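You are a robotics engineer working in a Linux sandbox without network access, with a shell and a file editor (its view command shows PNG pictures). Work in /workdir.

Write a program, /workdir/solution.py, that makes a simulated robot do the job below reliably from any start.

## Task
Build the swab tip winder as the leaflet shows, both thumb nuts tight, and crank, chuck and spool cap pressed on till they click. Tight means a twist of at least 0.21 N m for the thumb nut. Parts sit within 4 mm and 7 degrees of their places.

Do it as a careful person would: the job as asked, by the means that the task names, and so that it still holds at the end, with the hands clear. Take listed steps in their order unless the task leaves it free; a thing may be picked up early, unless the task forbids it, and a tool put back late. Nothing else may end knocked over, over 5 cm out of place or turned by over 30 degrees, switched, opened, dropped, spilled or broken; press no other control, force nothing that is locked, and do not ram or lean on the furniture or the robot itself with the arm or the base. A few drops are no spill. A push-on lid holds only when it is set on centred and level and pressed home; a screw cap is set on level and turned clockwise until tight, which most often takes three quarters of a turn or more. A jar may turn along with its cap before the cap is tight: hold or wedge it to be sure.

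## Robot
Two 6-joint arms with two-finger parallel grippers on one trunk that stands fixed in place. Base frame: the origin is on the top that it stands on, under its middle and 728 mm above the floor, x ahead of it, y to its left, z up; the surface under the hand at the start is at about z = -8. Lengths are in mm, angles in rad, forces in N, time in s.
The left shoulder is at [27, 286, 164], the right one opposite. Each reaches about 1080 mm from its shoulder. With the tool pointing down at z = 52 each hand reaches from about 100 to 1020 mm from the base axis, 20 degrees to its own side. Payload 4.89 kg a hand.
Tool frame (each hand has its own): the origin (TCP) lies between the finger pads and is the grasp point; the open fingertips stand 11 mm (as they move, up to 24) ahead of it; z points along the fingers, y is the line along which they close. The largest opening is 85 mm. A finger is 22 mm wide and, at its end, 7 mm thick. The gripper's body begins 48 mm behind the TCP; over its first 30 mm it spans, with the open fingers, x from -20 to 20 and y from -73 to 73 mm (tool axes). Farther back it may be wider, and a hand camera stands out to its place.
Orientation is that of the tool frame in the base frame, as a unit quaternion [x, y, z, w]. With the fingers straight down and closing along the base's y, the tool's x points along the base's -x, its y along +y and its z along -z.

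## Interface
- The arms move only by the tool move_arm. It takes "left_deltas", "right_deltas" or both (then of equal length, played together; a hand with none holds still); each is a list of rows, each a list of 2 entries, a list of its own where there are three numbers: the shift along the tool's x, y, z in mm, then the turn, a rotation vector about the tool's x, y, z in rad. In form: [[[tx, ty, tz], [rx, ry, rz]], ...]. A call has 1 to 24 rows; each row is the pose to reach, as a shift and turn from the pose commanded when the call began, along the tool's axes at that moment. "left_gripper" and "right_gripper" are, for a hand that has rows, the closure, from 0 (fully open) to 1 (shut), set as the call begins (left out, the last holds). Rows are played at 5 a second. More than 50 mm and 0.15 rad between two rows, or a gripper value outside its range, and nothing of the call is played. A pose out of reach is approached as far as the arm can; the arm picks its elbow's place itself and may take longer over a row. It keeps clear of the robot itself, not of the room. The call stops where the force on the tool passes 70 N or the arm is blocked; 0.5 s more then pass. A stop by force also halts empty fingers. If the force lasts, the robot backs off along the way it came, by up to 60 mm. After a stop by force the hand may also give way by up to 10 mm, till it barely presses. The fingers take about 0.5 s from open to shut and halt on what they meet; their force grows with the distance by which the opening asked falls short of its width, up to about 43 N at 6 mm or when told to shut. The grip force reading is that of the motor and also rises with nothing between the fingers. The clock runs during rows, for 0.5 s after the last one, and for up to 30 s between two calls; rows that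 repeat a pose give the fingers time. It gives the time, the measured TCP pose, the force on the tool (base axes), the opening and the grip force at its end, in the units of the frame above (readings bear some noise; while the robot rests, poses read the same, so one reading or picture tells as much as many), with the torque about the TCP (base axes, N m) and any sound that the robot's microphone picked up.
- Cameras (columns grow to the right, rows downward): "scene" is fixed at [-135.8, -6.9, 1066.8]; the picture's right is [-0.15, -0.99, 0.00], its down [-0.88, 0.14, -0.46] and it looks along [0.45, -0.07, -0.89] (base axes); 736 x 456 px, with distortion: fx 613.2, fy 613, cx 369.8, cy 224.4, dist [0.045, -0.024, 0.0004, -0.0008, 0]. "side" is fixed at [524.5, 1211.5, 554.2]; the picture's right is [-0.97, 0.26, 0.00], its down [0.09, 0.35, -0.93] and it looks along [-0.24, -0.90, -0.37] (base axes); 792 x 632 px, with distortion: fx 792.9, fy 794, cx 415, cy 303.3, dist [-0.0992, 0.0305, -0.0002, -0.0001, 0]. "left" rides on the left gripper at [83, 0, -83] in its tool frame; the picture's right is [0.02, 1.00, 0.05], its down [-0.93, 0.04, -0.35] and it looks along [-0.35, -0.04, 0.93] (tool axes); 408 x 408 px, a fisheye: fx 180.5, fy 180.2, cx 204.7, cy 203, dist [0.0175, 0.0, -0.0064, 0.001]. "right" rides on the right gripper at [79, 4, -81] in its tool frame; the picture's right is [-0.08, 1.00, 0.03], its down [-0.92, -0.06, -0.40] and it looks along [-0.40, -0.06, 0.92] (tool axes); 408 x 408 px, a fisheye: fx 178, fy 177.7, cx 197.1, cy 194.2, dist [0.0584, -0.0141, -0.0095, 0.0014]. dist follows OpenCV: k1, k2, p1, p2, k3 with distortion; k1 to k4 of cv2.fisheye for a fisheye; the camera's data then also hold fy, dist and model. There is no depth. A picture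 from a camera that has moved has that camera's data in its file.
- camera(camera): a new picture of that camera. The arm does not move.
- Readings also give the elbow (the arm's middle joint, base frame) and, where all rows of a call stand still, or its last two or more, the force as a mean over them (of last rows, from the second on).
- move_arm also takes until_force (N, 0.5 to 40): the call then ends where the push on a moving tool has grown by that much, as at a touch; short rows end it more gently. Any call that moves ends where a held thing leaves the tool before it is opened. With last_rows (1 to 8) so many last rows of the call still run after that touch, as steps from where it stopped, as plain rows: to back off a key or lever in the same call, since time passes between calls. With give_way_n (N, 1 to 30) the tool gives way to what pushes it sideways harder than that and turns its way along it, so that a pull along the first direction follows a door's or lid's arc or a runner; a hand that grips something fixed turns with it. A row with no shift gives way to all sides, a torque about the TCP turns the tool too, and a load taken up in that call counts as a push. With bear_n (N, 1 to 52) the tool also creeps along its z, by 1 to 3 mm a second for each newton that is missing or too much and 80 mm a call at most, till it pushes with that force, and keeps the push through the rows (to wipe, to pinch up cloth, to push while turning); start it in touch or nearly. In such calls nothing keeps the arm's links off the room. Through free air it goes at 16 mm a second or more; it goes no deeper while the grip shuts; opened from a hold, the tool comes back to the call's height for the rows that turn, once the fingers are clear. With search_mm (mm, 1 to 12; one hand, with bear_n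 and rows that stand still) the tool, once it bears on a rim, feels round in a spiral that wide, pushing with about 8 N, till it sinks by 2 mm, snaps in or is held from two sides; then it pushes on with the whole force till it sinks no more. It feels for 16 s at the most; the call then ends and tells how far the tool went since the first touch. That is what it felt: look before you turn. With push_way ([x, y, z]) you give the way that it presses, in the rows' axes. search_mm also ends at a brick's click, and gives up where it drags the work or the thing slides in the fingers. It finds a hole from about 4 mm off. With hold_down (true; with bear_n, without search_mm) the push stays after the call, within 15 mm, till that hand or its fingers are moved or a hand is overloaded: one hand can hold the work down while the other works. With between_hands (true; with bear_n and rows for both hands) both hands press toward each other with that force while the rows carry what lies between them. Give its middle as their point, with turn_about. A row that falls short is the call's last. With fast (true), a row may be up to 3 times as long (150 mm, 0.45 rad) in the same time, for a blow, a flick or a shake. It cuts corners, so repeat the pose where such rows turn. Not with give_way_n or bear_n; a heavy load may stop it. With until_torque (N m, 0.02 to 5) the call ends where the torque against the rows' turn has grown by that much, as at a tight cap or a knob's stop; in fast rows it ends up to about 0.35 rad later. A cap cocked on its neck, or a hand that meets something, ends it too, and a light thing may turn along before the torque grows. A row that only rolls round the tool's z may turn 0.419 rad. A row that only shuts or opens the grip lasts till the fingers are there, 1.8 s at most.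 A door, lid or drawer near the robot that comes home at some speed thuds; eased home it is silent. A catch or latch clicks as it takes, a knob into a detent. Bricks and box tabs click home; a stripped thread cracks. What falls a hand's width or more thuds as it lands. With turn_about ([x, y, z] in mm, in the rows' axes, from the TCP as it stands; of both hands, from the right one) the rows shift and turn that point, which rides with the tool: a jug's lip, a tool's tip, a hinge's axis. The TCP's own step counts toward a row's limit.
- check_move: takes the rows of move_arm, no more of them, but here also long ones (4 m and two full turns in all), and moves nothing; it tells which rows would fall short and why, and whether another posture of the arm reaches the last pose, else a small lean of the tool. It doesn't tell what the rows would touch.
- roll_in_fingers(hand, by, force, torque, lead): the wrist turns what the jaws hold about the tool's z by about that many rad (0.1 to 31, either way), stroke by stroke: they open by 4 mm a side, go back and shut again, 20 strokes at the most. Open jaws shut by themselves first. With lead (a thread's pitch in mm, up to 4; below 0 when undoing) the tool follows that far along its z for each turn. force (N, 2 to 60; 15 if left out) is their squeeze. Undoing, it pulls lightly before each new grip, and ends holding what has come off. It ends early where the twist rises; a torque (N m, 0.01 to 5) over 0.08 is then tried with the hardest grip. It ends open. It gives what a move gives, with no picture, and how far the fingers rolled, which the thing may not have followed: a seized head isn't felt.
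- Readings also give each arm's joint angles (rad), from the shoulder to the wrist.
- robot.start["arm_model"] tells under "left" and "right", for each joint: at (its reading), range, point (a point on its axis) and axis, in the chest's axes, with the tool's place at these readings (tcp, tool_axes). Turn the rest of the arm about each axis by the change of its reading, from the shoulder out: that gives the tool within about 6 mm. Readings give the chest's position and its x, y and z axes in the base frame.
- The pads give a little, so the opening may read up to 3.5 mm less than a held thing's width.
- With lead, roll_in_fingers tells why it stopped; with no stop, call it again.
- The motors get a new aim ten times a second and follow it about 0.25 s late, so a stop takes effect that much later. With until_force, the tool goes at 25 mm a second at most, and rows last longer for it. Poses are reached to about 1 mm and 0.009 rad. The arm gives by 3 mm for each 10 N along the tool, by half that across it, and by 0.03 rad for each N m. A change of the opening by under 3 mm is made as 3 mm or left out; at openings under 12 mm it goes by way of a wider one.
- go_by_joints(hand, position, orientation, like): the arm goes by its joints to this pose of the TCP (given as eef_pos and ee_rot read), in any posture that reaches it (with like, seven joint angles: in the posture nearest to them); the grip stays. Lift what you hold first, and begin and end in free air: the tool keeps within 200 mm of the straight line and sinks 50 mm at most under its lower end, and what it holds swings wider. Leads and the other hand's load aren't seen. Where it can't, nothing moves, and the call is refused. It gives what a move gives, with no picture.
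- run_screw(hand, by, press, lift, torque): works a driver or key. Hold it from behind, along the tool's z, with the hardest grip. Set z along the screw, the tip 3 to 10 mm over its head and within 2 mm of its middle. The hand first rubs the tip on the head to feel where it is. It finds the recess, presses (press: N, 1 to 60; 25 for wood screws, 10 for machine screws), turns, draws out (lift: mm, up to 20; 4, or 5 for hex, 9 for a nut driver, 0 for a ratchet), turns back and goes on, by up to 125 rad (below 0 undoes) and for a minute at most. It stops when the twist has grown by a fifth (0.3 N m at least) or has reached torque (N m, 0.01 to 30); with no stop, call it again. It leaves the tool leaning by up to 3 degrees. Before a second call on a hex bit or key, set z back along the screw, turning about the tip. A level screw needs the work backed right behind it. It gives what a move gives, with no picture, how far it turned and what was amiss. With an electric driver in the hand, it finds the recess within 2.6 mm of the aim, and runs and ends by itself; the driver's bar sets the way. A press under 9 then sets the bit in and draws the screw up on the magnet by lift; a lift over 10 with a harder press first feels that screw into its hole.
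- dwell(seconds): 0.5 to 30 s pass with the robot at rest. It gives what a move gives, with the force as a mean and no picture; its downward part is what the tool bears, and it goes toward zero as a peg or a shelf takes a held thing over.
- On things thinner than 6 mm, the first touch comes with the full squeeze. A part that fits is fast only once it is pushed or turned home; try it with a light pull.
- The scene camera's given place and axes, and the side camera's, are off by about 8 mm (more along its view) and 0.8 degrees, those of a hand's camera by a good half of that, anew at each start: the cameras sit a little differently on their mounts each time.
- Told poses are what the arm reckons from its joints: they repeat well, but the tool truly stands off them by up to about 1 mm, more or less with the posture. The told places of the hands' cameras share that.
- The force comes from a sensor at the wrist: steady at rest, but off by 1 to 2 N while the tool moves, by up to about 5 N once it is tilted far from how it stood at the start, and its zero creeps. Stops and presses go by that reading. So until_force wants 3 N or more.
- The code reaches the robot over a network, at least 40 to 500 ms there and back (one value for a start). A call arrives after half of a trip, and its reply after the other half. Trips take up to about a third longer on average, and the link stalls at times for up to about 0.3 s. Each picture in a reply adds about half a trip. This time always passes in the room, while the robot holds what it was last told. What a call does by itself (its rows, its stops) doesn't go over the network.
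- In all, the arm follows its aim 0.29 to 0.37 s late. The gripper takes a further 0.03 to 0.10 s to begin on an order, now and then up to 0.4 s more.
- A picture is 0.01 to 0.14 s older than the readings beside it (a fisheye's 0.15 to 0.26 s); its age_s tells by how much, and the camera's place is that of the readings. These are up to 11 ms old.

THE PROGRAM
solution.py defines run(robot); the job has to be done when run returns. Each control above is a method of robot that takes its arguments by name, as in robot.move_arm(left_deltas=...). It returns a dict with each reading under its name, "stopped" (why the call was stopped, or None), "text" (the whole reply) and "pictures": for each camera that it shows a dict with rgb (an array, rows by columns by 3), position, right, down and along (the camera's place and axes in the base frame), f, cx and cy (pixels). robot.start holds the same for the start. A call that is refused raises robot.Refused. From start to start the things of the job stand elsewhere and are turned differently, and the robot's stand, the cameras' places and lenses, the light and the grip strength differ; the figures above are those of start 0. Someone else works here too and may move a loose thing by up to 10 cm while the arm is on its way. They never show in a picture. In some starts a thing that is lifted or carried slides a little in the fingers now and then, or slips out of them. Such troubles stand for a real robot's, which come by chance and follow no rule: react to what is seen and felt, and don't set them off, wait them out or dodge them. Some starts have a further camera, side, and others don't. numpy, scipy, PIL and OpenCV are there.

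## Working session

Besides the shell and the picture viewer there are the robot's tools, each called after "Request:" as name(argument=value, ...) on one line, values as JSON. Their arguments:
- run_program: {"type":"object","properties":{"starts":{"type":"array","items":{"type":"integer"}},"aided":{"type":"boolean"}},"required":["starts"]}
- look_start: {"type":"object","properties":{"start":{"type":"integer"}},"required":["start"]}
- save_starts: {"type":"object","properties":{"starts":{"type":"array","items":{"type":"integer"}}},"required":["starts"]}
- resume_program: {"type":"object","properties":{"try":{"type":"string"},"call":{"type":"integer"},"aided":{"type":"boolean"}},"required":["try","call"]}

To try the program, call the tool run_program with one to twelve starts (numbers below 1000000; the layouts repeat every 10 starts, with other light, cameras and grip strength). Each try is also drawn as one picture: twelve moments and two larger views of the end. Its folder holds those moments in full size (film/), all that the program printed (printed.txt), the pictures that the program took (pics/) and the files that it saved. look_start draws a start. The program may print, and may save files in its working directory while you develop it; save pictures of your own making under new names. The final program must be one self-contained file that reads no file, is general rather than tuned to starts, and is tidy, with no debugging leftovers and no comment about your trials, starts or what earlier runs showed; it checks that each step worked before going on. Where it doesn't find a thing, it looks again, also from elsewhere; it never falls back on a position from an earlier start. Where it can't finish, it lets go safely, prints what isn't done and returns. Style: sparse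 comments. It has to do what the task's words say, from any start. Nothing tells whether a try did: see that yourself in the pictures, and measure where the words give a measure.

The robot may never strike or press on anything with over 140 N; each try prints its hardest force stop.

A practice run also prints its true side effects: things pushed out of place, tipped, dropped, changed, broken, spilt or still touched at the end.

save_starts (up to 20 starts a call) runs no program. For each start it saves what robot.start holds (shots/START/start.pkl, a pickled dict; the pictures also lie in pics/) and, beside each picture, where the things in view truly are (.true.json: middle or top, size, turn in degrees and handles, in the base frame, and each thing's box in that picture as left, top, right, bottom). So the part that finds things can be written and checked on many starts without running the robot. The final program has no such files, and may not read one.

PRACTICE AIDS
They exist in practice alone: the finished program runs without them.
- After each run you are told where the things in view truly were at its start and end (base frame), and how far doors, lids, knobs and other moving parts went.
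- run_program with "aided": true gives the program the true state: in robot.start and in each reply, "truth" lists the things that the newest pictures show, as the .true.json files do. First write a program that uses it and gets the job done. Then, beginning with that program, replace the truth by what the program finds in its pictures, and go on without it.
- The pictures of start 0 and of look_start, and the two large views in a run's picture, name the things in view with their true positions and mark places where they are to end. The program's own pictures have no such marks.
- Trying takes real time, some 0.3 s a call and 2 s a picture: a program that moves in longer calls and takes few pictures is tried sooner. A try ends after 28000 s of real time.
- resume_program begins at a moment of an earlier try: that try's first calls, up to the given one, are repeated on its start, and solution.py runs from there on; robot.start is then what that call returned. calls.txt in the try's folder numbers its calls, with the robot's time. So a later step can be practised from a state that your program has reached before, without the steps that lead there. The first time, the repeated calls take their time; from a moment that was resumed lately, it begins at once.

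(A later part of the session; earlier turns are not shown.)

```bash
cd /workdir/dev; cat src/e_rig.py
```

```text
# ---------------------------------------------------------------- keeping clear

def beads(a, b, radius, count):
    centres = np.moveaxis(np.linspace(a, b, count), 0, -2)
    return np.concatenate([centres, np.full(centres.shape[:-1] + (1,), radius)], -1)


def arm_balls(hand, Q, width=85.0):
    """Balls (x, y, z, radius) round the upper arm, forearm, wrist and hand, with the robot's own margins."""
    side, elbow, wrist, out, x, z, tcp = chain(Q)
    y, tip = np.cross(z, x), tcp + (tip_reach(width) - 6) * z
    knuckle, finger = (min(57, 40 + width / 4)) * y, (width / 2 + 5) * y
    groups = [[beads(ARM_ROOT + 70 * side, ARM_ROOT + 146 * side, 79, 3),
               beads(ARM_ROOT + 138 * side, elbow + 138 * side, 56, 10),
               beads(elbow + 27 * side, elbow + 147 * side, 85, 3)],
              [beads(elbow + 7 * side, wrist + 7 * side, 48, 9)],
              [beads(wrist - 11 * side, wrist + 127 * side, 53, 4),
               beads(wrist + 134 * side, wrist + 134 * side + 111 * out, 47, 4)],
              [beads(tcp - 262 * z, tcp - 110 * z, 46, 6),
               beads(tcp - 100 * z + 60 * x, tcp - 94 * z + 87 * x, 18, 2),
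               beads(tcp - 100 * z - 27 * x, tcp - 81 * z - 25 * x, 33, 2),
               beads(tcp - 52 * z - knuckle, tcp - 52 * z + knuckle, 25, 5),
               beads(tip - finger, tip + finger, 10, 2)]]
    return [np.concatenate(g, 1) * np.append(MIRROR[hand], 1) for g in groups]


TRUNK = np.concatenate([beads((60, y, 23), (60, y, 23), 102, 1) for y in (-420, 420)]
                       + [beads((60, y, 64), (60, y, 195), 74, 5) for y in (-420, 420)]
                       + [beads((0, 0, 0), (0, 0, 35), 54, 2), beads((48, 0, 85), (-110, 0, 85), 20, 8),
                          beads((-20, 0, 100), (-160, 0, 750), 29, 26), beads((-110, -40, 860), (-110, 40, 860), 90, 2)])


def ball_gap(moving, fixed):
    gaps = cdist(moving[..., :3].reshape(-1, 3), fixed[:, :3]) - fixed[:, 3]
    return (gaps.min(1).reshape(moving.shape[:2]) - moving[..., 3]).min(1)


@lru_cache(maxsize=None)
def hand_points(width):
    """Points all over the fingers, the camera and the box opposite to it, in the tool frame."""
    blocks = hand_blocks(width)
    boxes = [np.array(list(itertools.product(*sides)), float)
             for sides in (((64, 104), (-22, 22), (-112, -74)), ((-58, -30), (-24, 24), (-120, -76)))]
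    points = np.concatenate([wire(b, 9 if k < 2 else 4) for k, b in enumerate(blocks + boxes)])
    return np.unique(points.round(1), axis=0)


class Relief:
    """Height map of whatever stands on the table."""
    LOW, CELL, SIZE = np.array([-250.0, -800]), 2.0, (520, 800)

    def __init__(self, heights):
        self.heights, self.grown = heights, {}

    @classmethod
    def cells(cls, points):
        index = np.clip(((points[..., :2] - cls.LOW) / cls.CELL).round().astype(int), 0, np.subtract(cls.SIZE, 1))
        return index[..., 0], index[..., 1]

    @classmethod
    def grid(cls, z=0.0):
        x, y = np.indices(cls.SIZE) * cls.CELL + cls.LOW[:, None, None]
        return np.stack([x, y, z + 0 * x], -1)

    def plus(self, clouds):
        heights = np.full(self.SIZE, -99, np.float32)
        for points in clouds:
            np.maximum.at(heights, self.cells(points), points[:, 2].astype(np.float32))
        return Relief(np.maximum(self.heights, cv2.morphologyEx(heights, cv2.MORPH_CLOSE, np.ones((3, 3)))))

    def at(self, points, margin=0):
        """The greatest height within the margin round each point; with a negative margin, the least."""
        if margin not in self.grown:
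            disc = cv2.getStructuringElement(cv2.MORPH_ELLIPSE if margin < 20 else cv2.MORPH_RECT, (2 * int(abs(margin) / self.CELL) + 1,) * 2)
            self.grown[margin] = (cv2.dilate if margin > 0 else cv2.erode)(self.heights, disc)
        return self.grown[margin][self.cells(np.asarray(points))]

    def gap(self, points, margin=0):
        return (points[..., 2] - self.at(points, margin)).min(-1)


# ---------------------------------------------------------------- the robot

class Rig:
    """Readings, pictures and collision-free moves."""

    def __init__(self, robot):
        self.robot, self.now = robot, dict(robot.start)
        self.mounts = {h: Mount(inv(self.tool(h)) @ camera_frame(robot.start["pictures"][h])) for h in HANDS}
        self.bench, self.snaps = None, 0
        self.random = np.random.default_rng(0)

    def tool(self, hand):
        return pose(self.now[hand + "_eef_pos"], Rotation.from_quat(self.now[hand + "_ee_rot"]).as_rotvec())

    def joints(self, hand):
        return np.delete(self.now[hand + "_joint angles"], 2)

    def width(self, hand):
        return float(np.clip(self.now[hand + "_grip_width"], 0, 85))

    def force(self, hand):
        return np.array(self.now[hand + "_force"])

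    def call(self, name, **arguments):
        try:
            reply = getattr(self.robot, name)(**arguments)
        except self.robot.Refused as refusal:
            raise Failed(f"{name} was refused: {refusal}") from refusal
        self.now.update(reply)
        self.snaps += bool(re.search("heard.*(snap|click)", reply["text"]))
        return reply

    def look(self, hand):
        picture = self.call("camera", camera=hand)["pictures"][hand]
        self.mounts[hand].note(inv(self.tool(hand)) @ camera_frame(picture))
        view = View(picture, hand, self.mounts[hand], self.width(hand))
        balls = [TRUNK, self.balls(OTHER[hand]), arm_balls(hand, self.joints(hand))[0][0]]
        for *centre, radius in np.concatenate(balls):
            sight = centre - view.eye
            if angle(sight, view.frame[:3, 2]) < 1.15 + np.arctan2(radius, norm(sight)):
                size = np.tan(np.arcsin(min(0.9, 0.88 * radius / norm(sight)))) * norm(sight)
                view.cover(apply(frame(centre, (0.3, 0.5, 0.8), sight), ring(size, 0, 16)[0]))
        return view

    def balls(self, hand, q=None):
        return np.concatenate(arm_balls(hand, self.joints(hand) if q is None else q), 1)[0]

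    @staticmethod
    def rows(start, poses):
        return [[D[:3, 3].tolist(), rotvec(D).tolist()] for D in inv(start) @ np.array(poses)]

    def play(self, hand, poses, width=None, **options):
        start = self.tool(hand)
        if width is not None:
            options[hand + "_gripper"] = float(np.clip(1 - width / 85, 0, 1))
        for k in range(0, len(poses), 22):
            reply = self.call("move_arm", **{hand + "_deltas": self.rows(start, poses[k:k + 22])}, **options)
            start = poses[k:k + 22][-1]
            if reply["stopped"] or norm(self.tool(hand)[:3, 3] - start[:3, 3]) > 25:
                break
        return reply

    def line(self, hand, goal, step=45.0, hold=1, **options):
        return self.play(hand, between(self.tool(hand), goal, step) + [goal] * hold, **options)

    def grip(self, hand, width):
        return self.play(hand, [self.tool(hand)] * 2, width=width)

    def room_gap(self, balls):
        """Distance from the walls, the shelves and the leaflet's corner behind the board."""
        if self.bench is None:
            return np.full(balls.shape[:-1], np.inf)
        x, y, z = np.moveaxis(apply(inv(self.bench), balls[..., :3]), -1, 0)
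        leaflet = np.maximum(0.9 * (205 - y) + 0.42 * z, np.maximum(130 - x, z - 250))
        clutter = np.maximum(225 - y, z - 110)
        shelves = np.maximum(200 - y, 640 - z)
        return np.minimum.reduce([628 - x, 440 - y, leaflet, clutter, shelves, 700 - balls[..., 1], balls[..., 0] + 330]) \
            - 0.85 * balls[..., 3]

    def arm_gap(self, hand, Q, other=None, width=85.0):
        """Least clearance of the arm from the robot and the room, for rows of joint angles."""
        upper, fore, wrist, tool = arm_balls(hand, Q, width)
        whole = np.concatenate([upper, fore, wrist, tool], 1)
        own, outer = np.concatenate([upper, fore[:, :-1]], 1)[:, :, None], tool[:, None, 1:]
        gaps = [self.room_gap(whole).min(1), ball_gap(whole[:, 6:], TRUNK),
                (norm(own[..., :3] - outer[..., :3]) - own[..., 3] - outer[..., 3]).min((1, 2)),
                (wrist[..., 2] - 130).min(1)]
        if other is not None:
            gaps.append(ball_gap(whole, other))
        return np.min(gaps, 0)

    def route(self, hand, start, goal, cargo, relief, tries):
        """Joint angles along a clear way between two sets of them, or None; detours grow as two random trees."""
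        other, width = self.balls(OTHER[hand]), self.width(hand)
        needed = min(10.0, self.arm_gap(hand, [start, goal], other, width).min() - 1)

        def steps(a, b):
            return np.linspace(a, b, 2 + int(np.abs(b - a).max() / 0.04))

        def clear(a, b):
            Q = steps(a, b)
            poses = tool_pose(hand, Q)
            return (poses[:, 2, 2].max() < -0.2 and self.arm_gap(hand, Q, other, width).min() >= needed
                    and relief.gap(apply(poses, cargo), 16).min() > 10)

        if clear(start, goal):
            return [start, goal]
        trees = [[start]], [[goal]]
        for k in range(tries):
            via = (start + goal) / 2 + self.random.normal(size=6) * (0.2 + 0.9 * k / tries) * [1, 0.7, 1, 0.3, 0.3, 0.8]
            via[3] += (via - (start + goal) / 2)[1:3].sum()
            way = min(trees[k % 2], key=lambda w: norm(w[-1] - via))
            via = np.clip(way[-1] + (via - way[-1]) * min(1, 0.6 / norm(via - way[-1])), JOINT_LOW + 0.05, JOINT_HIGH - 0.05)
            if clear(way[-1], via):
                trees[k % 2].append(way + [via])
                rest = min(trees[1 - k % 2], key=lambda w: norm(w[-1] - via))
                if clear(via, rest[-1]):
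                    way, short = (way + [via] + rest[::-1])[::1 - 2 * (k % 2)], [start]
                    while len(way) > 1:
                        way = way[next(n for n in range(len(way) - 1, 0, -1) if n == 1 or clear(way[0], way[n])):]
                        short.append(way[0])
                    return short
        return None

    def ways(self, hand, goal, relief, cargo, floors):
        """Rows of tool poses that lead up, across and down to the goal, with the cargo clear of everything."""
        other = self.balls(OTHER[hand])
        for floor, tries in [(floor, 0) for floor in floors] + [(80, 150), (0, 600), (0, 600)]:
            start = self.tool(hand)
            ends = [raised(T, max(0, 14 - relief.gap(apply(T, cargo), 16), floor - apply(T, cargo)[:, 2].min())) for T in (start, goal)]
            up, down = between(start, ends[0]), between(ends[1], goal)
            Q = joints_for(hand, ends + up + down, 0.06)
            if np.isnan(Q).any():
                continue
            gaps = self.arm_gap(hand, np.vstack([Q, self.joints(hand)]), other, self.width(hand))
            way = gaps.min() > min(5, gaps[-2:].min() - 2) and self.route(hand, Q[0], Q[1], cargo, relief, tries)
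            if way:
                rows = up + ends[:1] if ends[0][2, 3] > start[2, 3] + 1 else []
                for a, b in zip(way, way[1:]):
                    rows += thin(tool_pose(hand, np.linspace(a, b, 2 + int(np.abs(b - a).max() / 0.01)))) + [tool_pose(hand, b)]
                yield rows + (ends[1:] + down + [goal] if ends[1][2, 3] > goal[2, 3] + 1 else [])

    def rise(self, hand, relief, load=()):
        """Goes straight up till the hand can open wide and its load is clear."""
        cargo = np.concatenate([hand_points(round(self.width(hand))), hand_points(85), np.reshape(load, (-1, 3))])
        lack = 10 - relief.gap(apply(self.tool(hand), cargo), 16)
        if lack > 2:
            self.line(hand, raised(self.tool(hand), lack), 25, hold=0)

    def travel(self, hand, goal, relief, load=(), width=None):
        widths = {round(self.width(hand)), round(width or self.width(hand))}
        cargo = sparse(np.concatenate([hand_points(w) for w in widths] + [np.reshape(load, (-1, 3))]), 9)
        if max(widths) > min(widths) + 2:
            self.rise(hand, relief)
        floors = (30, 55, 80, 105, 135, 170) if len(load) else (80, 105, 55, 135, 30, 170)
        for rows in itertools.islice(self.ways(hand, goal, relief, cargo, floors), 3):
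            stopped = self.play(hand, rows, width=width)["stopped"]
            if stopped:
                raise Failed(f"the {hand} hand was stopped on its way")
            if norm(self.tool(hand)[:3, 3] - goal[:3, 3]) < 7:
                return
            nearest = norm((rows - self.tool(hand))[:, :3, 3]).argmin()
            self.play(hand, between(self.tool(hand), rows[nearest]) + rows[:nearest][::-1])
        raise Failed(f"no clear way for the {hand} hand")


def sparse(points, cell):
    """One point of each cell, the foremost along z."""
    points = points[np.argsort(-points[:, 2])]
    return points[np.unique((points / cell).round(), axis=0, return_index=True)[1]]


def thin(poses):
    """Keeps as few poses of a dense path as the rows of a move allow."""
    kept = [poses[0]]
    for T, following in zip(poses[1:], poses[2:]):
        if norm((following - kept[-1])[:3, 3]) > 46 or np.sum((following * kept[-1])[:3, :3]) < 1 + 2 * np.cos(0.135):
            kept.append(T)
    return kept[1:] + [poses[-1]]
```

```bash
cd /workdir/dev; cat src/h_plan.py
```

```text
# ---------------------------------------------------------------- planning grips

FAR = 1e3
SLANTS = np.radians([10, 20, 28, 35, 41, 48, 55, 62, 75, 90, 105, 118, 125, 132, 145, 160])
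STAGES = [(x, 125, BOARD_HIGH[2]) for x in (-30, 40, -100, 110, -170, 180)]
PLAY = 6


class Grip:
    """A way to hold a part: the tool's pose in the part's frame, and the angle between their axes."""

    def __init__(self, tool, width, slant, cost):
        self.tool, self.width, self.slant, self.cost = tool, width, slant, cost


def fouls(points, width):
    """Whether points of the held part, in the tool frame, are in the way of the fingers or the palm."""
    x, y, z = np.abs(points[:, 0]), np.abs(points[:, 1]) - width / 2, points[:, 2] - tip_reach(width)
    return np.any((x < 13) & (y > 1) & (y < 14 - z / 6) & (z < 1.5) | (x < 40) & (z < -41) & ((y > 1) | (z < -60)))


def side_grips(band, spin, rank):
    half, low, high, x = band
    line, reach = np.linspace((x, 0, low), (x, 0, high), 41), tip_reach(2 * half)
    for slant in (0, PI, *SLANTS, *-SLANTS):
        corner = (half - 1.8 - 11 * abs(np.cos(slant))) / max(abs(np.sin(slant)), 0.01)
        for depth in {min(corner, 8), 6 * abs(np.sin(slant))} if slant % PI else {0}:
            for tip in np.arange(low - 20, high + 20, max(2, (high - low) / 9) if slant else 1):
                tool = downward((x, 0, tip), spin, slant) @ pose((0, 0, depth - reach))
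                across, _, along = apply(inv(tool), line).T
                cover = np.mean((np.abs(across) < 11) & (along < reach) & (along > reach - 37)) * max(1, (high - low) / 20)
                if cover > 0.28:
                    yield Grip(tool, 2 * half, abs(slant), 0.3 * rank + abs(1 - cover) + 0.01 * abs(tip - (low + high) / 2))


def end_grips(solid, scale, spin):
    length, centre = scale * np.ptp(solid.z), scale * (solid.at + (solid.z[0] + solid.z[-1]) / 2 * EZ)
    face = scale * min(solid.r[solid.z == z].max() for z in solid.z[[0, -1]])
    for side, shift, depth in itertools.product((-1, 1), (-8, -4, 0, 4, 8), {min(max(-4, 6 - face), 2.5), 2.5, 6}):
        tool = frame(centre, level(spin + side * PI / 2), -level(spin)) @ pose((shift, 0, depth - tip_reach(length)))
        yield Grip(tool, length, PI / 2, 1.5 - 0.08 * depth + 0.05 * abs(shift))


@lru_cache(maxsize=None)
def grips(kind, scale, spin):
    found = [g for rank, band in enumerate(kind.bands) for g in side_grips(scale * np.array(band), spin, rank)]
    found += [g for solid in kind.shape.solids if isinstance(solid, Lathe)
              for turn in ([0] if kind.is_round else (-0.6, -0.3, 0, 0.3, 0.6)) for g in end_grips(solid, scale, spin + turn)]
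    return [g for g in found if not fouls(apply(inv(g.tool), scale * kind.shape.hull), g.width)]


def symmetries(kind, scale, flips=True):
    spins = [pose(turn=(0, 0, a)) for a in (np.arange(24) * PI / 12 if kind.is_round else [0])]
    flip = turned(np.eye(4), (PI, 0, 0), (0, 0, scale * kind.shape.middle[2]))
    return np.array(spins + [S @ flip for S in spins if kind.ends_alike and flips])


@lru_cache(maxsize=None)
def hand_outline(width):
    points = np.concatenate([hand_points(width), hand_points(min(85, width + PLAY))])
    low = points[:, 2] > -8
    return sparse(points[low], 2), sparse(points[~low], 9)


def in_batches(measure, poses):
    return np.concatenate([measure(batch) for batch in np.array_split(poses, 1 + len(poses) // 200)])


class Station:
    """For each hand and grip, the best tool pose at one of these like poses of a part, and its cost."""

    def __init__(self, bench, every, stances, relief, steepest=PI, extra=0.0):
        self.costs, self.tools = np.full((2, len(every)), FAR), np.zeros((2, len(every), 4, 4))
        tools = stances @ np.array([g.tool for g in every])[:, None]
        slants, widths = np.array([(g.slant, round(g.width)) for g in every]).T
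        usable = (tools[..., 2, 2] < -0.45) & (np.abs(tools[..., 2, 1]) < 0.55) & (slants <= steepest)[:, None]
        costs = (extra + 0.5 * (1 + tools[..., 2, 2]) + np.abs(tools[..., 2, 1]))[usable]
        owners, tools = np.nonzero(usable)[0], tools[usable]
        for snag in bench.snags:
            costs += (norm((tools - snag)[:, :3, 3]) < 25) & (norm((tools - snag)[:, :3, :3]).max(1) < 0.3)
        for width in set(widths[owners]):
            (tips, body), these = hand_outline(width), np.flatnonzero(widths[owners] == width)
            for points, margin, least, plenty, price in ((tips, 2, 1, 3, 0.1), (body, 6, 4, 14, 0.03), (tips, 8, -FAR, 1, 0.1)):
                gap = in_batches(lambda T: relief.gap(apply(T, points), margin), tools[these])
                costs[these] += np.where(gap > least, np.clip(price * (plenty - gap), 0, 0.3), FAR)
                these = these[gap > least]
        owners, tools, costs = (values[costs < FAR] for values in (owners, tools, costs))
        for h, hand in enumerate(HANDS):
            room = in_batches(lambda T: np.minimum(bench.elbow_room(hand, T, 50.0), bench.elbow_room(hand, raised(T, 80), 50.0)), tools)
            total = np.where(room > 4, costs + 0.9 * (1 - room / 60) ** 2 + 1e-4 * norm(tools[:, :3, 3] - ARM_ROOT * MIRROR[hand]), FAR)
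            order = np.argsort(-total)
            self.costs[h, owners[order]], self.tools[h, owners[order]] = total[order], tools[order]


class Move:
    """One pick and place: to the seat if final, else to a spot where the part can be gripped better."""

    def __init__(self, hand, grip, pick, place, final):
        self.hand, self.grip, self.pick, self.place, self.final = hand, grip, pick, place, final


def free_spots(bench, relief):
    spots = apply(scaled(bench.rig.bench, bench.scale), STAGES)
    return sorted(spots, key=lambda p: -sum(relief.gap(p[None], margin) > -3 for margin in (24, 36, 50)))


def stopovers(bench, part, relief, spots):
    """Poses in which the part could be put down at these spots, none much further from upright than it is."""
    for spot, rest in itertools.product(spots, part.kind.rests):
        for yaw in np.arange(1 if part.kind.is_round and abs(rest[2]) > 0.99 else 8) * PI / 4:
            T = resting(part.kind, bench.scale, rest, yaw + heading(bench.plate[:3, 0]), spot)
            if rest[2] > min(part.pose[2, 2], 0.9) - 0.45 and relief.gap(apply(T, bench.scale * part.kind.shape.hull), 6) > -3:
                yield T


def plan(bench, part, seat, steepest, direct=True):
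    """The first move of the cheapest chain of moves that brings the part to its seat."""
    kind, scale, relief, up = part.kind, bench.scale, bench.relief(part), part.pose[2, :3]
    spins = {0} if kind.is_round else {*np.arange(4) * PI / 4, *(round(heading(u) % PI, 2) for u in kind.rests + [up])}
    every = [g for spin in spins for turn in (0, PI)[:2 - kind.is_round] for g in grips(kind, scale, spin + turn)]
    alike, spots = symmetries(kind, scale), free_spots(bench, relief)
    # Shutting jaws swing a small lying part into line.
    skews = np.array([0, -0.35, 0.35] if kind.shape.size < 20 and abs(up[2]) < 0.3 else [0])
    here = part.pose @ pose(turn=heading(up) * kind.is_round * EZ)
    here = np.concatenate([turned(here, skew * EZ, bench.middle(part)) @ alike for skew in skews])
    for slant, stages, budget in ((0, [], 2.2), (steepest, [], 3.1), (PI, spots[:1], FAR), (PI, spots[1:3], FAR)):
        choice = [g for g in every if g.slant <= slant]
        stations = [Station(bench, choice, here, relief, extra=np.repeat(3 * np.abs(skews), len(alike))),
                    Station(bench, choice, seat @ symmetries(kind, scale, False), relief, steepest)]
        stations[1].costs += [2.0 * g.slant for g in choice]
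        stations += [Station(bench, choice, T @ alike, relief) for T in stopovers(bench, part, relief, stages)]
        costs = (np.array([s.costs for s in stations]) + [g.cost / 2 for g in choice]).reshape(len(stations), -1)
        hops = 1.2 + np.array([(costs + row).min(1) for row in costs])
        hops[0, 1] += 0 if direct else FAR
        remaining = np.where(np.arange(len(stations)) == 1, 0, FAR)
        for _ in range(3):
            remaining = np.minimum(remaining, (hops + remaining).min(1))
        to = 1 + np.argmin((hops[0] + remaining)[1:])
        if hops[0, to] + remaining[to] < budget:
            h, g = divmod(np.argmin(costs[0] + costs[to]), len(choice))
            return Move(HANDS[h], choice[g], stations[0].tools[h, g], stations[to].tools[h, g], to == 1)
    raise Failed(f"no way to take hold of the {kind.name}")
```

```bash
cd /workdir/dev; cat src/f_bench.py
```

```text
# ---------------------------------------------------------------- the bench

PARKS = [np.array([q0, q1, q2, q1 + q2, PI / 2, 0.0]) for q0, q1, q2 in
         ((0.1, -0.2, 1.5), (-0.15, -0.45, 1.7), (0.1, -0.3, 0.95), (-0.5, -0.4, 1.7), (0.7, -0.2, 0.55), (1.3, -0.08, 0.35),
          (-0.6, -0.2, 0.45), (1.9, -0.05, 0.3), (-1.2, -0.25, 0.4), (2.4, -0.05, 0.35))]

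# Ways to look at a point: distance, elevation, lean of the tool.
CLOSE = ((135, 0.85, 0.6), (150, 1.15, 0.3), (170, 1.3, 0), (190, 1.75, -0.4), (215, 0.85, 0.4))
HIGH = ((225, PI / 2, -0.2), (240, 1.25, 0), (270, 1.0, 0.2))
ROUND = ((-2.3, 200, 1.45, 0), (-1.5, 215, 1.75, -0.3), (-0.9, 165, 1.05, 0.55), (0, 150, 1.3, 0.55),
         (0, 190, 1.5, 0), (0.9, 165, 1.05, 0.55), (1.5, 190, 1.45, 0), (2.3, 200, 1.2, 0.25))
SURVEY = np.array([(0, 140), (140, 110), (270, 110), (400, 110), (400, -90), (270, -90), (140, -110), (0, -130),
                   (-140, -110), (-270, -90), (-400, -90), (-400, 110), (-270, 110), (-140, 110)])


def on_feet(points):
    return (np.abs(points[..., 0] - ARM_ROOT[0]) < 95) & (np.abs(np.abs(points[..., 1]) + ARM_ROOT[1]) < 95)


class Part:
    def __init__(self, kind, pose):
        self.kind, self.pose, self.last_seen, self.seated = kind, pose, pose[:3, 3], False


class Bench:
    """What is known of the plate, the board and the parts."""

    def __init__(self, rig):
        self.rig, self.scale = rig, 1.0
        self.parks, self.parts, self.phantoms, self.snags = {}, [], [], []
        self.ground = Relief(np.full(Relief.SIZE, 85, np.float32))

    def spot_plate(self, view):
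        """Finds the green plate in one picture; gives pose, scale and the share of its edges found."""
        grid = Relief.grid(22.0)
        pixels = view.project(grid)
        r, g, b = np.moveaxis(2 * np.log(sample(view.image, pixels) + 1), -1, 0)
        seen = sample(view.free, pixels) > 0.5
        green = g - 0.9 * r - 0.1 * b
        outlines = []
        for lead in (0.08, 0.13, 0.2, 0.3, 0.42):
            mask = ndimage.binary_opening(seen & (green > np.median(green[seen]) + lead), iterations=3)
            outlines += cv2.findContours(mask.astype(np.uint8), cv2.RETR_EXTERNAL, cv2.CHAIN_APPROX_NONE)[0]
        best = None, 1.0, 0.0
        for outline in outlines:
            centre, size, turn = cv2.minAreaRect(grid[outline[:, 0, 1], outline[:, 0, 0], :2].astype(np.float32))
            if 180 < max(size) < 290 and 90 < min(size) < 175:
                for flip in (0, PI):
                    T = pose((*centre, 22), (0, 0, np.radians(turn) + (size[1] > size[0]) * PI / 2 + flip))
                    found = fit_edges([view], PLATE, T, max(size) / 243, (9, 9, 0, 0, 0, 0.1, 0.06))
                    best = max(best, found, key=lambda f: f[2])
        return best

    def find_plate(self):
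        rig = self.rig
        for hand in HANDS:
            rig.line(hand, raised(rig.tool(hand), max(0, 340 - rig.tool(hand)[2, 3])), hold=0)
            rig.line(hand, downward(MIRROR[hand] * (340, -270, 340), 0))
        for hand, x, y in (("left", 320, 60), ("right", 320, -60), ("left", 380, 130), ("right", 380, -130), ("left", 250, 0)):
            home = rig.tool(hand)
            rig.line(hand, downward((x, y, 220), 0), hold=2)
            T, self.scale, share = self.spot_plate(rig.look(hand))
            if share > 0.5:
                rig.bench = T
                self.parks = {h: [q for q in PARKS if rig.arm_gap(h, q)[0] > 3] for h in HANDS}
                return
            rig.line(hand, home)
        raise Failed("the winder's base was not found")

    def elbow_room(self, hand, poses, width=85.0):
        """The arm's clearance at each pose with the other arm at its best parking place; below 0 where out of reach."""
        Q = joints_for(hand, poses)
        room = np.full(len(Q), -1.0)
        todo = np.flatnonzero(~np.isnan(Q[:, 0]))
        alone = room.copy()
        if len(todo):
            limits = 200 * np.minimum(Q[todo] - JOINT_LOW, JOINT_HIGH - Q[todo]).min(1)
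            alone[todo] = np.minimum(self.rig.arm_gap(hand, Q[todo], None, width), limits)
        for k, park in enumerate(self.parks[OTHER[hand]]):
            cap = 60 if k == 0 else 40 - 2 * k
            todo = todo[room[todo] < np.minimum(alone[todo], cap)]
            if len(todo):
                gaps = ball_gap(np.concatenate(arm_balls(hand, Q[todo], width), 1), self.rig.balls(OTHER[hand], park))
                room[todo] = np.maximum(room[todo], np.minimum(np.minimum(gaps, alone[todo]), cap))
        return room

    def make_way(self, hand, poses):
        """Parks the other arm so that this one can take all the poses and rise from them."""
        rig, other = self.rig, OTHER[hand]
        Q = joints_for(hand, np.concatenate([raised(np.array(poses), dz) for dz in (0, 40, 80)]))
        Q, now = np.vstack([Q[~np.isnan(Q[:, 0])], rig.joints(hand)]), rig.joints(other)
        balls = np.concatenate(arm_balls(hand, Q), 1)
        for park in sorted(self.parks[other], key=lambda q: 4 * np.abs(q - now).max() - min(50, ball_gap(balls, rig.balls(other, q)).min())):
            try:
                if np.abs(park - now).max() > 0.05:
                    rig.travel(other, tool_pose(other, park), self.relief())
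                return
            except Failed:
                now = rig.joints(other)

    def aim(self, hand, target, distance, yaw, elevation, lean):
        """Tool pose that has the camera look along yaw at the target."""
        eye = target + distance * (np.sin(elevation) * EZ - np.cos(elevation) * level(yaw))
        return downward(eye, yaw, lean) @ pose(-self.rig.mounts[hand].told[:3, 3])

    def circle_plate(self, hand):
        middle, views = self.rig.bench[:3, 3], []
        outward = heading(middle - ARM_ROOT * MIRROR[hand])
        for turn, distance, elevation, lean in ROUND:
            T = self.aim(hand, middle, distance, outward - turn * MIRROR[hand][1], elevation, lean)
            T = raised(T, max(0, 15 - self.ground.gap(apply(T, hand_points(85)))))
            if self.elbow_room(hand, [T])[0] > 8:
                views += self.shoot(hand, T, self.ground)
        if len(views) < 3:
            raise Failed(f"the {hand} hand could not get round the base")
        return views

    def calibrate(self):
        """Measures the plate, the kit's scale and the hand cameras' true places together; gives the pictures."""
        rig, plates = self.rig, []
        rounds = [self.circle_plate(hand) for hand in HANDS]
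        fits = [fit_edges(views, PLATE, rig.bench, self.scale, (9, 9, 12, 0, 0, 0.1, 0.06), (12, 9, 6, 4, 3, 2, 1.5), views[0].mount)
                for views in rounds]
        self.scale = np.mean([scale for _, scale, _ in fits])
        for views, (T, _, _) in zip(rounds, fits):
            T, _, share = fit_edges(views, PLATE, T, self.scale, (9, 9, 12, 0.01, 0.01, 0.1), (2, 1.5, 1.5), views[0].mount)
            if share < 0.45:
                raise Failed("the cameras could not be calibrated on the base")
            plates.append(T)
        mean = np.mean(plates, 0)
        rig.bench = self.plate = frame(mean[:3, 3], mean[:3, 0], EZ)
        self.lay_ground()
        for views in rounds:
            self.learn_tints(views)
        return rounds[0] + rounds[1]

    def track_plate(self, views):
        """Follows the plate, which lies loose, and what sits on it; tells whether it was seen."""
        views = [view.without(self.speckle(self.parts)[0]) for view in views]
        T, _, share = fit_edges(views, PLATE, self.plate, self.scale, (3, 3, 0, 0, 0, 0.03), (6, 4, 2.5, 1.5))
        if share > 0.4:
            self.move_plate(T)
        return share > 0.4

    def regain_plate(self):
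        views = self.overlook(self.plate[:3, 3] + ring(50, 0, 3)[0])
        T, _, share = max(map(self.spot_plate, views), key=lambda found: found[2], default=(None, 1, 0))
        if share > 0.25:
            along = T[:3, 0] * np.sign(T[:3, 0] @ self.plate[:3, 0])
            self.move_plate(frame((*T[:2, 3], self.plate[2, 3]), along, EZ))
            self.track_plate(views)

    def move_plate(self, T):
        for part in self.parts:
            if part.seated:
                part.pose = T @ inv(self.plate) @ part.pose
        self.plate = T
        self.lay_ground()

    def seat(self, step):
        return self.plate @ pose(self.scale * step.place, step.yaw * EZ)

    def learn_tints(self, views):
        grid = Relief.grid(self.ground.heights)[::3, ::3].reshape(-1, 3)
        grid = grid[self.in_reach(grid)]
        tints = []
        for height in (self.board, self.table):
            points = grid[np.abs(grid[:, 2] - height) < 1]
            pixels = [view.project(points[norm(points - view.eye) < 400]) for view in views]
            seen = np.concatenate([sample(v.image, p)[sample(v.free, p) > 0.99] for v, p in zip(views, pixels)])
            unclipped = chroma(seen[seen.max(1) <= np.quantile(seen.max(1), 0.6)])
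            tints.append(complex(np.median(unclipped.real), np.median(unclipped.imag)))
        views[0].mount.board, views[0].mount.table = tints

    def in_reach(self, points):
        """Whether points lie on the stretch of table where parts are looked for."""
        x, y, _ = np.moveaxis(apply(inv(self.rig.bench), points), -1, 0)
        robot = (norm(points[..., :2]) < 66) | on_feet(points)
        return (np.abs(x) < 560) & (y > -300) & (y < np.where(x > 110, 225, 260)) & ~robot

    def lay_ground(self):
        M = scaled(self.rig.bench, self.scale)
        grid = Relief.grid(M[2, 3])
        local = apply(inv(M), grid)[..., :2]
        self.table, self.board = M[2, 3] + self.scale * BOARD_LOW[2], M[2, 3] + self.scale * BOARD_HIGH[2]
        heights = np.where(np.all((local > BOARD_LOW[:2]) & (local < BOARD_HIGH[:2]), -1), self.board, self.table)
        heights = np.where(on_feet(grid), np.maximum(heights, 0), heights)
        plate = scaled(self.plate, self.scale)
        self.floor = Relief(heights.astype(np.float32)).plus([apply(plate, PLATE.hull)])
        for x, y, radius in HOLES:
            self.floor.heights[norm(grid - apply(plate, (x, y, 0))) < radius - 2] -= 11 * self.scale
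        self.ground = self.floor.plus([apply(plate, POSTS.hull), apply(M, HOLDERS.hull)])

    def cloud(self, part):
        return apply(scaled(part.pose, self.scale), part.kind.shape.hull)

    def middle(self, part):
        return apply(part.pose, self.scale * part.kind.shape.middle)

    def speckle(self, parts):
        """Points all over these parts, and their colours."""
        return (np.concatenate([np.zeros((0, 3))] + [apply(p.pose, self.scale * p.kind.shape.points) for p in parts]),
                np.concatenate([np.zeros(0, str)] + [p.kind.shape.colours for p in parts]))

    def relief(self, without=None):
        return self.ground.plus([self.cloud(p) for p in self.parts if p is not without])

    def stances(self, hand, target, styles, relief):
        """Tool poses from which the camera can look at the target, the lines of sight and the arm's clearance."""
        poses = np.array([self.aim(hand, target, distance, yaw, elevation, lean)
                          for distance, elevation, lean in styles for yaw in np.arange(20) * PI / 10])
        poses[:, 2, 3] += np.maximum(0, 15 - relief.gap(apply(poses, hand_points(85)), 16))
        room = self.elbow_room(hand, poses)
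        sights = apply(poses, self.rig.mounts[hand].told[None, :3, 3])[:, 0] - target
        fine = (room > 8) & (ball_gap(beads(target + 0.2 * sights, target + sights, 8, 8), TRUNK) > 0)
        return poses[fine], sights[fine], room[fine]

    def handiest(self, target, styles=CLOSE):
        return max(HANDS, key=lambda hand: min(self.stances(hand, target, styles, self.ground)[2].sum() / len(styles), 400)
                   - 0.1 * norm(target - ARM_ROOT * MIRROR[hand]))

    def shoot(self, hand, T, relief):
        """A list with the picture from that pose, empty if the hand cannot get there."""
        try:
            self.make_way(hand, [T])
            self.rig.travel(hand, T, relief, width=85)
        except Failed:
            return []
        return [self.rig.look(hand)]

    def overlook(self, targets):
        """Pictures from high over each target, whatever may stand there."""
        rig, views = self.rig, []
        roof = Relief(np.maximum(self.relief().heights, np.float32(self.board + 85)))
        hands = [self.handiest(target, HIGH[:2]) for target in targets]
        for hand, target in sorted(zip(hands, targets), key=lambda pair: pair[0] != hands[0]):
            poses, sights, room = self.stances(hand, target, HIGH, roof)
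            effort = np.abs(joints_for(hand, poses) - rig.joints(hand)).max(1)
            for k in np.argsort(0.5 * effort + norm(sights) / 20 - room / 60)[:1]:
                views += self.shoot(hand, poses[k], roof)
        return views

    def close_ups(self, hand, target, count, taken=(EZ,)):
        """Pictures of the target from directions as far apart, and from those taken, as the arm allows."""
        relief, taken, chosen = self.relief(), list(taken), []
        poses, sights, room = self.stances(hand, target, CLOSE, relief)
        blocked = relief.gap(target + unit(sights)[:, None] * np.arange(40, 120, 4)[:, None], 6) < 0
        for _ in range(min(count, len(poses))):
            k = np.argmax(np.minimum(cdist(unit(sights), unit(taken)).min(1), 0.9) - norm(sights) / 250 + room / 300 - blocked / 2)
            chosen.append(poses[k])
            taken.append(sights[k])
        chosen.sort(key=lambda T: np.abs(joints_for(hand, T) - self.rig.joints(hand)).max())
        return [view for T in chosen for view in self.shoot(hand, T, relief)]

    def survey(self, scatter=0.0):
        spots = np.column_stack([SURVEY + scatter * self.rig.random.normal(size=SURVEY.shape), np.full(len(SURVEY), BOARD_HIGH[2])])
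        return self.overlook(apply(self.rig.bench, spots))
```

```bash
cd /workdir/dev; cat src/g_find.py
```

```text
# ---------------------------------------------------------------- finding parts

DOT = 1.5


def resting(kind, scale, up, yaw, point):
    """Pose of a part that lies with this direction up and its middle over the point of a level surface."""
    T = pose(turn=(0, 0, yaw)) @ inv(frame((0, 0, 0), np.cross(EY, up) + 1e-6 * EX, up))
    middle, foot = apply(T, scale * kind.shape.middle), apply(T, scale * kind.shape.hull)[:, 2].min()
    return pose(np.asarray(point) - (middle[0], middle[1], foot)) @ T


@lru_cache(maxsize=None)
def attitudes(kind):
    """Rotations in which a loose part is likely to be met."""
    found = []
    propped = tilts(28, 58) if kind.is_round else [unit((x, side, z)) for side in (-1, 1) for x, z in ((0.3, 0.35), (-0.6, -0.3))]
    for up in kind.rests + (propped if kind.tones else []):
        sweep = 2 * PI * kind.shape.size * (abs(up[0]) if kind.is_round else 1)
        yaws = 2 * PI * spread(1 + int(sweep / (8 if kind.tones else 5)))
        yaws = yaws[yaws < PI] if kind.ends_alike and (abs(up[2]) < 0.01 or not kind.is_round) else yaws
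        found += [resting(kind, 1, up, yaw, (0, 0, 0))[:3, :3] for yaw in yaws]
    return found


@lru_cache(maxsize=2000)
def aspect(shape, direction):
    """What shows of a shape from one side: edge points, tangents, weights; coloured points, their tones, weights."""
    eye = shape.middle + 220 * unit(direction)
    points, tangents, trust = shape.edges(eye)
    area = shape.areas * dot(shape.normals, unit(eye - shape.points))
    faces = np.flatnonzero((area > 0) & np.isin(shape.colours, TONES))
    shuffle = np.random.default_rng(0).permutation
    area *= max(1, len(faces) / 140) / (0.8 * shape.size)
    faces, lines = shuffle(faces)[:140], shuffle(len(points))[:110]
    faces = faces[~shape.hidden(shape.points[faces], eye)]
    return (points[lines], tangents[lines], trust[lines] * len(points) / len(lines),
            shape.points[faces], np.array([TONES.index(c) for c in shape.colours[faces]], int), area[faces])


def seen_from(shape, R, sight):
    return aspect(shape, tuple((7 * unit(sight @ R)).round()))


class Patch:
    """A picture redrawn on the level plane through a spot, as layers of colour and edge direction."""

    def __init__(self, view, spot, half):
        self.eye, self.spot, self.half = view.eye, spot, int(half / DOT)
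        ticks = DOT * np.arange(-self.half, self.half + 1)
        pixels = view.project(spot + ticks[:, None, None] * EX + ticks[:, None] * EY)
        down, across = np.gradient(blur(sample(view.image, pixels), 0.8), axis=(0, 1))
        edges = ((down + 1j * across) ** 2).sum(2)
        edges *= np.clip((np.sqrt(np.abs(edges)) - 1.5) / 7, 0, 1) / (np.abs(edges) + 1e-6)
        layers = np.dstack([sample(view.tones, pixels) / np.float32(100) - 1, edges.real, edges.imag])
        self.layers = np.ascontiguousarray(np.moveaxis(layers, 2, 0) * (sample(view.free, pixels) > 0.99))

    def flatten(self, points):
        rays = points - self.eye
        return (rays[..., :2] * ((self.spot[2] - self.eye[2]) / rays[..., 2:]) + (self.eye - self.spot)[:2]) / DOT

    def match(self, shape, R, scale, middles):
        """How well the turned shape agrees with the picture with its middle at each point of a grid."""
        centre = (middles[0, 0, 0] + middles[-1, -1, -1]) / 2
        lines, tangents, trust, faces, tones, areas = seen_from(shape, R, self.eye - centre)
        lines, ahead, faces = (self.flatten(centre + scale * (p - shape.middle) @ R.T) for p in (lines, lines + 0.3 * tangents, faces))
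        normals = -trust * np.exp(2j * heading(ahead - lines))
        shifts = self.flatten(middles) - self.flatten(centre)
        span = min(int(np.abs(shifts).max()) + 1, self.half - 1)
        windows = np.lib.stride_tricks.sliding_window_view(self.layers, (2 * span + 1,) * 2, (1, 2))
        rows, columns = np.clip(np.concatenate([faces, lines, lines]).round().astype(int) + self.half - span, 0, windows.shape[1] - 1).T
        layers = np.concatenate([tones, np.repeat([-2, -1], len(lines))])
        weights = np.concatenate([areas, normals.real, normals.imag]).astype(np.float32)
        return sample(np.einsum("n,nij->ij", weights, windows[layers, rows, columns]), shifts[..., ::-1] + span) - 0.2 * trust.sum()


def appraise(views, kind, T, scale):
    """The sum of the evidence for a part at this pose, and how surely it is there, from 0 to 1."""
    middle, own = apply(T, scale * kind.shape.middle), [TONES.index(tone) for tone in kind.tones]
    edges, colours, spill, shown = np.array([[0, 0], [1.5, 1.5]]), np.zeros((len(TONES), 2)), np.array([0, 1.0]), 0.0
    for view in views:
        points, tangents, trust = kind.shape.edges(apply(inv(scaled(T, scale)), view.eye))
        offset, weight, free = match_edges(view, apply(T, scale * points), tangents @ T[:3, :3].T, 2)[2:]
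        lengthwise = np.abs(tangents[:, 0 if kind is BRIDGE else 2]) > 0.999
        edges += trust * [weight * np.exp(-offset ** 2), free] @ np.column_stack([lengthwise, ~lengthwise])
        shown = max(shown, free.mean())
        if own:
            faces, tones, areas = seen_from(kind.shape, T[:3, :3], view.eye - middle)[3:]
            pixels = view.project(apply(T, scale * faces))
            areas = areas * (sample(view.free, pixels) > 0.99)
            np.add.at(colours, tones, np.column_stack([areas * sample(view.tones, pixels)[np.arange(len(tones)), tones] / 200, areas]))
            pixels = view.project(apply(frame(middle, (0.3, 0.5, 0), view.eye - middle), ring(kind.shape.size + 3, 0, 24)[0]))
            spill += sample(view.tones, pixels)[:, own[0]] / 200 @ sample(view.free, pixels), sample(view.free, pixels).sum()
    sure, edges = (0.9 if kind is BRIDGE else 1.1) * np.sqrt(np.prod(edges[0] / edges[1])), edges.sum(1)
    if own:
        shares = colours[own, 0] / (colours[own, 1] + 0.1)
        sure = np.sqrt(1.1 * edges[0] / edges[1]) * np.average(shares, weights=np.sqrt(colours[own, 1] + 1e-6)) * max(0, 1 - 1.3 * spill[0] / spill[1])
    return edges @ (1.5, -0.35) + colours.sum(0) @ (2, -1), sure * min(1, shown / 0.6)


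def best_views(views, spot, count):
    """The pictures that show the spot closest and from the most different sides."""
    around, chosen = spot + ring(10, 0, 8)[0], []
    sights = np.array([v.eye - spot for v in views]).reshape(-1, 3)
    worth = [sample(v.free, v.project(around)).mean() for v in views] * unit(sights)[:, 2] * (200 / norm(sights)) ** 1.5
    worth[worth < 0.12] = 0
    while len(chosen) < count and worth.any():
        k = worth.argmax()
        chosen.append(views[k])
        worth *= np.minimum(1, 0.3 + 1.5 * norm(unit(sights) - unit(sights[k])))
        worth[k] = 0
    return chosen


def settled(kind, T, scale):
    """The nearest pose in which the part could rest on a level surface."""
    up = T[2, :3]
    rests = np.array(kind.rests + [-r for r in kind.rests if kind.ends_alike])
    if kind.is_round:
        rests = np.abs(rests[:, :1]) * level(heading(up)) + rests * EZ
    rest = T[:3, :3] @ rests[np.argmax(rests @ up)]
    return turned(T, unit(np.cross(rest, EZ)) * angle(rest, EZ), apply(T, scale * kind.shape.middle))


class Scene:
    """The pictures of one spot, with the other parts blanked out, in which a part of one kind is sought."""

    def __init__(self, bench, views, kind, spot, part=None):
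        self.bench, self.kind, self.spot, self.scale, self.relief = bench, kind, spot, bench.scale, bench.relief(part)
        others = [p for p in bench.parts if p is not part and norm(p.pose[:3, 3] - spot) < kind.shape.size + 170]
        points, colours = bench.speckle(others)
        alike = np.isin(colours, kind.tones) if kind.tones else points[:, 2] > spot[2] if kind is BRIDGE else np.isin(colours, ("steel", "white"))
        self.views = best_views([v.without(points[alike | (norm(points - v.eye) < norm(spot - v.eye)) & (kind is not BRIDGE)])
                                 for v in best_views(views, spot, 7)], spot, 5)

    def fit(self, T, at_rest):
        """Fits a pose to the edges, either as resting on the level or as propped up; gives pose, evidence and sureness."""
        kind, scale, floor = self.kind, self.scale, self.bench.floor
        T = settled(kind, T, scale) if at_rest else T
        cloud = apply(T, scale * kind.shape.hull)
        even, drop = self.relief.at(cloud, 4).max() < floor.at(cloud, -4).min() + 1.5, floor.gap(cloud, -4)
        if at_rest:
            T, slack = raised(T, -drop * (abs(drop) < 7)), (3, 3, 0.7 if even else 2, 0, 0, 0.15)
        else:
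            slack = (3, 3, 3, 0.2, 0.2, 0.2)
        T = fit_edges(self.views, kind.shape, T, scale, slack, (4, 3, 2, 1.5))[0]
        cloud = apply(T, scale * kind.shape.hull)
        astray = max(0, -floor.gap(cloud, -4) - 1.5) + max(0, self.relief.gap(cloud, 4) - 1.5)
        odds = np.exp(-astray / 20) * (1 if at_rest else 0.7 if even else 0.88) * (1 if kind.ends_alike else 1 + 0.03 * T[2, 2])
        evidence, sure = appraise(self.views, kind, T, scale)
        return T, evidence * odds, sure * np.exp(-astray / 20)

    def refit(self, *poses):
        return max((self.fit(T, at_rest) for T in poses for at_rest in (True, False)), key=lambda found: found[1])

    def search(self, leeway, *guesses):
        """The best fit among all the ways the part may lie with its middle that near the spot."""
        kind, shape, spot, scale = self.kind, self.kind.shape, self.spot, self.scale
        if not self.views:
            return None, 0.0, 0.0
        patches = [Patch(view, spot, 1.5 * shape.size + leeway + 30) for view in self.views[:4]]
        ticks = np.arange(-leeway, leeway + 1, 2.0)
        plane = spot * (1, 1, 0) + ticks[:, None, None] * EX + ticks[:, None] * EY
        low, high = self.bench.floor.at(plane, -16).min(), self.relief.at(plane, 80 if kind is BRIDGE else 16).max()
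        feet = np.arange(np.clip(spot[2] - shape.size - 12, low, high), np.clip(spot[2] + 8, low, high) + 2, 3.0)

        def attempt(R):
            middles = plane + (feet - scale * ((shape.creases[:, 0] - shape.middle) @ R[2]).min())[:, None, None, None] * EZ
            scores = sum(patch.match(shape, R, scale, middles) for patch in patches)
            T = np.eye(4)
            T[:3] = np.column_stack([R, middles.reshape(-1, 3)[scores.argmax()] - scale * R @ shape.middle])
            return T, scores.max()

        tried, leaders = sorted(map(attempt, attitudes(kind)), key=lambda found: -found[1]), []
        for T, score in tried:
            if len(leaders) < 4 and all(norm((T - L)[:3, 2 * kind.is_round:3].T).max() > 0.6 and score > 0.6 * tried[0][1] for L in leaders):
                for spin in np.geomspace(6, 1.5, 12 if leaders else 36) / shape.size:
                    nudge = pose(turn=spin * self.bench.rig.random.normal(size=3))[:3, :3]
                    T, score = max((T, score), attempt(nudge @ T[:3, :3]), key=lambda found: found[1])
                leaders.append(T)
        if kind is BRIDGE:
            leaders = [self.refit(*leaders)[0] @ pose(turn=(0, 0, a)) for a in (0, PI)]
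        return self.refit(*leaders, next(T for T, _ in tried if T[2, 2] > 0.99), *guesses)


def colour_spots(bench, views):
    """For each tone, the places where the pictures agree on a blob of it, the strongest first."""
    plane = Relief.grid()[::2, ::2]
    inside, heights = bench.in_reach(plane), bench.table + np.arange(10, 95, 12)
    blobs = []
    for z in heights:
        total, weights = np.zeros(inside.shape + (len(TONES),), np.float32), np.full(inside.shape + (1,), 0.05, np.float32)
        for view in views:
            near = inside & (norm((plane - view.eye)[..., :2]) < 1.25 * (view.eye[2] - z))
            if near.any():
                points = plane[near] + z * EZ
                pixels = view.project(points)
                weight = (sample(view.free, pixels) * (200 / norm(points - view.eye)) ** 3)[:, None]
                total[near] += weight * sample(view.tones, pixels) / 200
                weights[near] += weight
        blobs.append(blur((total / weights) ** 2, 1.4) - blur((total / weights) ** 2, 6))
    spots = {}
    for tone, volume in zip(TONES, np.moveaxis(np.array(blobs), 3, 0)):
        flat = volume.max(0)
        rows, columns = np.nonzero((flat == ndimage.maximum_filter(flat, 9)) & (flat > 0.03))
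        found = plane[rows, columns] + heights[volume.argmax(0)[rows, columns], None] * EZ
        spots[tone] = found[np.argsort(-flat[rows, columns])]
    return spots


def hunt(bench, views, kind, spots, near, rivals, extent):
    """Looks for one more part of this kind at the blobs of its colours; a colourless one is sought all round a point."""
    if kind.tones:
        points, colours = bench.speckle(bench.parts)
        lists = [[s for s in spots[tone] if norm((points[colours == tone] - s) * (1, 1, 0.3)).min(initial=99) > 7][:6] for tone in kind.tones]
        places, leeway = [s for group in itertools.zip_longest(*lists) for s in group if s is not None], 30 if kind is RED else 24
    else:
        steps = 56.0 * np.array(sorted(itertools.product(range(-18, 19), range(-18, 19), [0]), key=norm)[1:])
        places, leeway = near + steps[norm(steps) < extent], 32
        places[:, 2] = bench.floor.at(places) + 10
        places = [near, *places[bench.in_reach(places)]]
    best = None, 0.0
    for spot in places:
        T, evidence, sure = Scene(bench, views, kind, spot).search(leeway)
        sure -= 0.1 * sum(k is kind and norm(spot - p) < 30 for k, p in bench.phantoms)
        if sure > max(best[1], 0.33) and (sure > 0.68 or all(Scene(bench, views, k, spot).search(leeway)[1] < evidence for k in rivals)):
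            best = T, sure
        if best[1] > (0.57 if kind.tones else 0.48):
            break
    return best


class Stock:
    """Keeps track of where the loose parts are."""
    ORDER = [SPOOL, CUP, IDLER, RED, BLUE, CRANK, CAP, NUT, CHUCK, BRIDGE, POST, SLEEVE]
    RACKS = {BRIDGE: (-340, 45, -7), POST: (335, 45, 17)}

    def __init__(self, bench):
        self.bench = bench
        self.lost = [Part(step.kind, bench.plate @ pose(bench.scale * np.array(self.RACKS.get(step.kind, EZ)))) for step in STEPS]

    def take(self, views, extent=210):
        """Looks for all the parts whose places are not known."""
        bench, spots = self.bench, colour_spots(self.bench, views)
        for part in sorted(self.lost, key=lambda p: self.ORDER.index(p.kind)):
            rivals = {p.kind for p in self.lost if p.kind.tones and p.kind.tones[:1] == part.kind.tones[:1]} - {part.kind}
            T = hunt(bench, views, part.kind, spots, part.last_seen, rivals, extent)[0]
            if T is not None:
                part.pose = T
                self.lost.remove(part)
                bench.parts.append(part)

    def lose(self, part):
        self.bench.parts.remove(part)
        self.lost.append(part)

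    def inspect(self, part):
        """Fits the part to new close-ups and gives these, or none if it is not there."""
        bench, spot, views = self.bench, self.bench.middle(part), []
        hand = bench.handiest(spot)
        for hand in (hand, hand, OTHER[hand]):
            views += bench.close_ups(hand, spot, 2, [view.eye - spot for view in views] or [EZ])
            T, _, sure = Scene(bench, views, part.kind, spot, part).search(14, part.pose)
            if len(views) > 2 or len(views) == 2 and (sure < 0.15 or sure > 0.5 and min(T[2, 2], part.pose[2, 2]) > 0.999):
                break
        if sure < 0.36:
            bench.phantoms.append((part.kind, spot))
            self.lose(part)
            return []
        part.pose = T
        part.last_seen = bench.middle(part)
        return views

    def check_round(self, part, views):
        """Follows the part's neighbours if the pictures show that they have been moved."""
        bench = self.bench
        for other in [p for p in bench.parts if not p.seated and 0 < norm(bench.middle(p) - bench.middle(part)) < 170]:
            spot = bench.middle(other)
            clear = [v for v in Scene(bench, views, other.kind, spot, other).views if sample(v.free, v.project(bench.cloud(other))).mean() > 0.8]
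            if clear and appraise(clear, other.kind, other.pose, bench.scale)[1] < 0.12:
                other.last_seen = spot
                self.lose(other)
                self.take(views + bench.overlook(spot + ring(70, 0, 3)[0]))

    def locate(self, kind, near):
        """The loose part of this kind nearest to a point, freshly measured, and the pictures of it."""
        bench = self.bench
        for effort in range(7):
            gone = [p for p in self.lost if p.kind is kind]
            if gone and effort < 2:
                self.take(bench.overlook(gone[0].last_seen + ring(70, 0, 4)[0]))
            if any(p in self.lost for p in gone):
                self.take(bench.survey(35), 210 if effort < 3 else 1000)
            loose = [p for p in bench.parts if p.kind is kind and not p.seated]
            part = min(loose, key=lambda p: norm(bench.middle(p) - near), default=None)
            views = part and self.inspect(part)
            if views:
                self.check_round(part, views)
                return part, views
        return None, []
```

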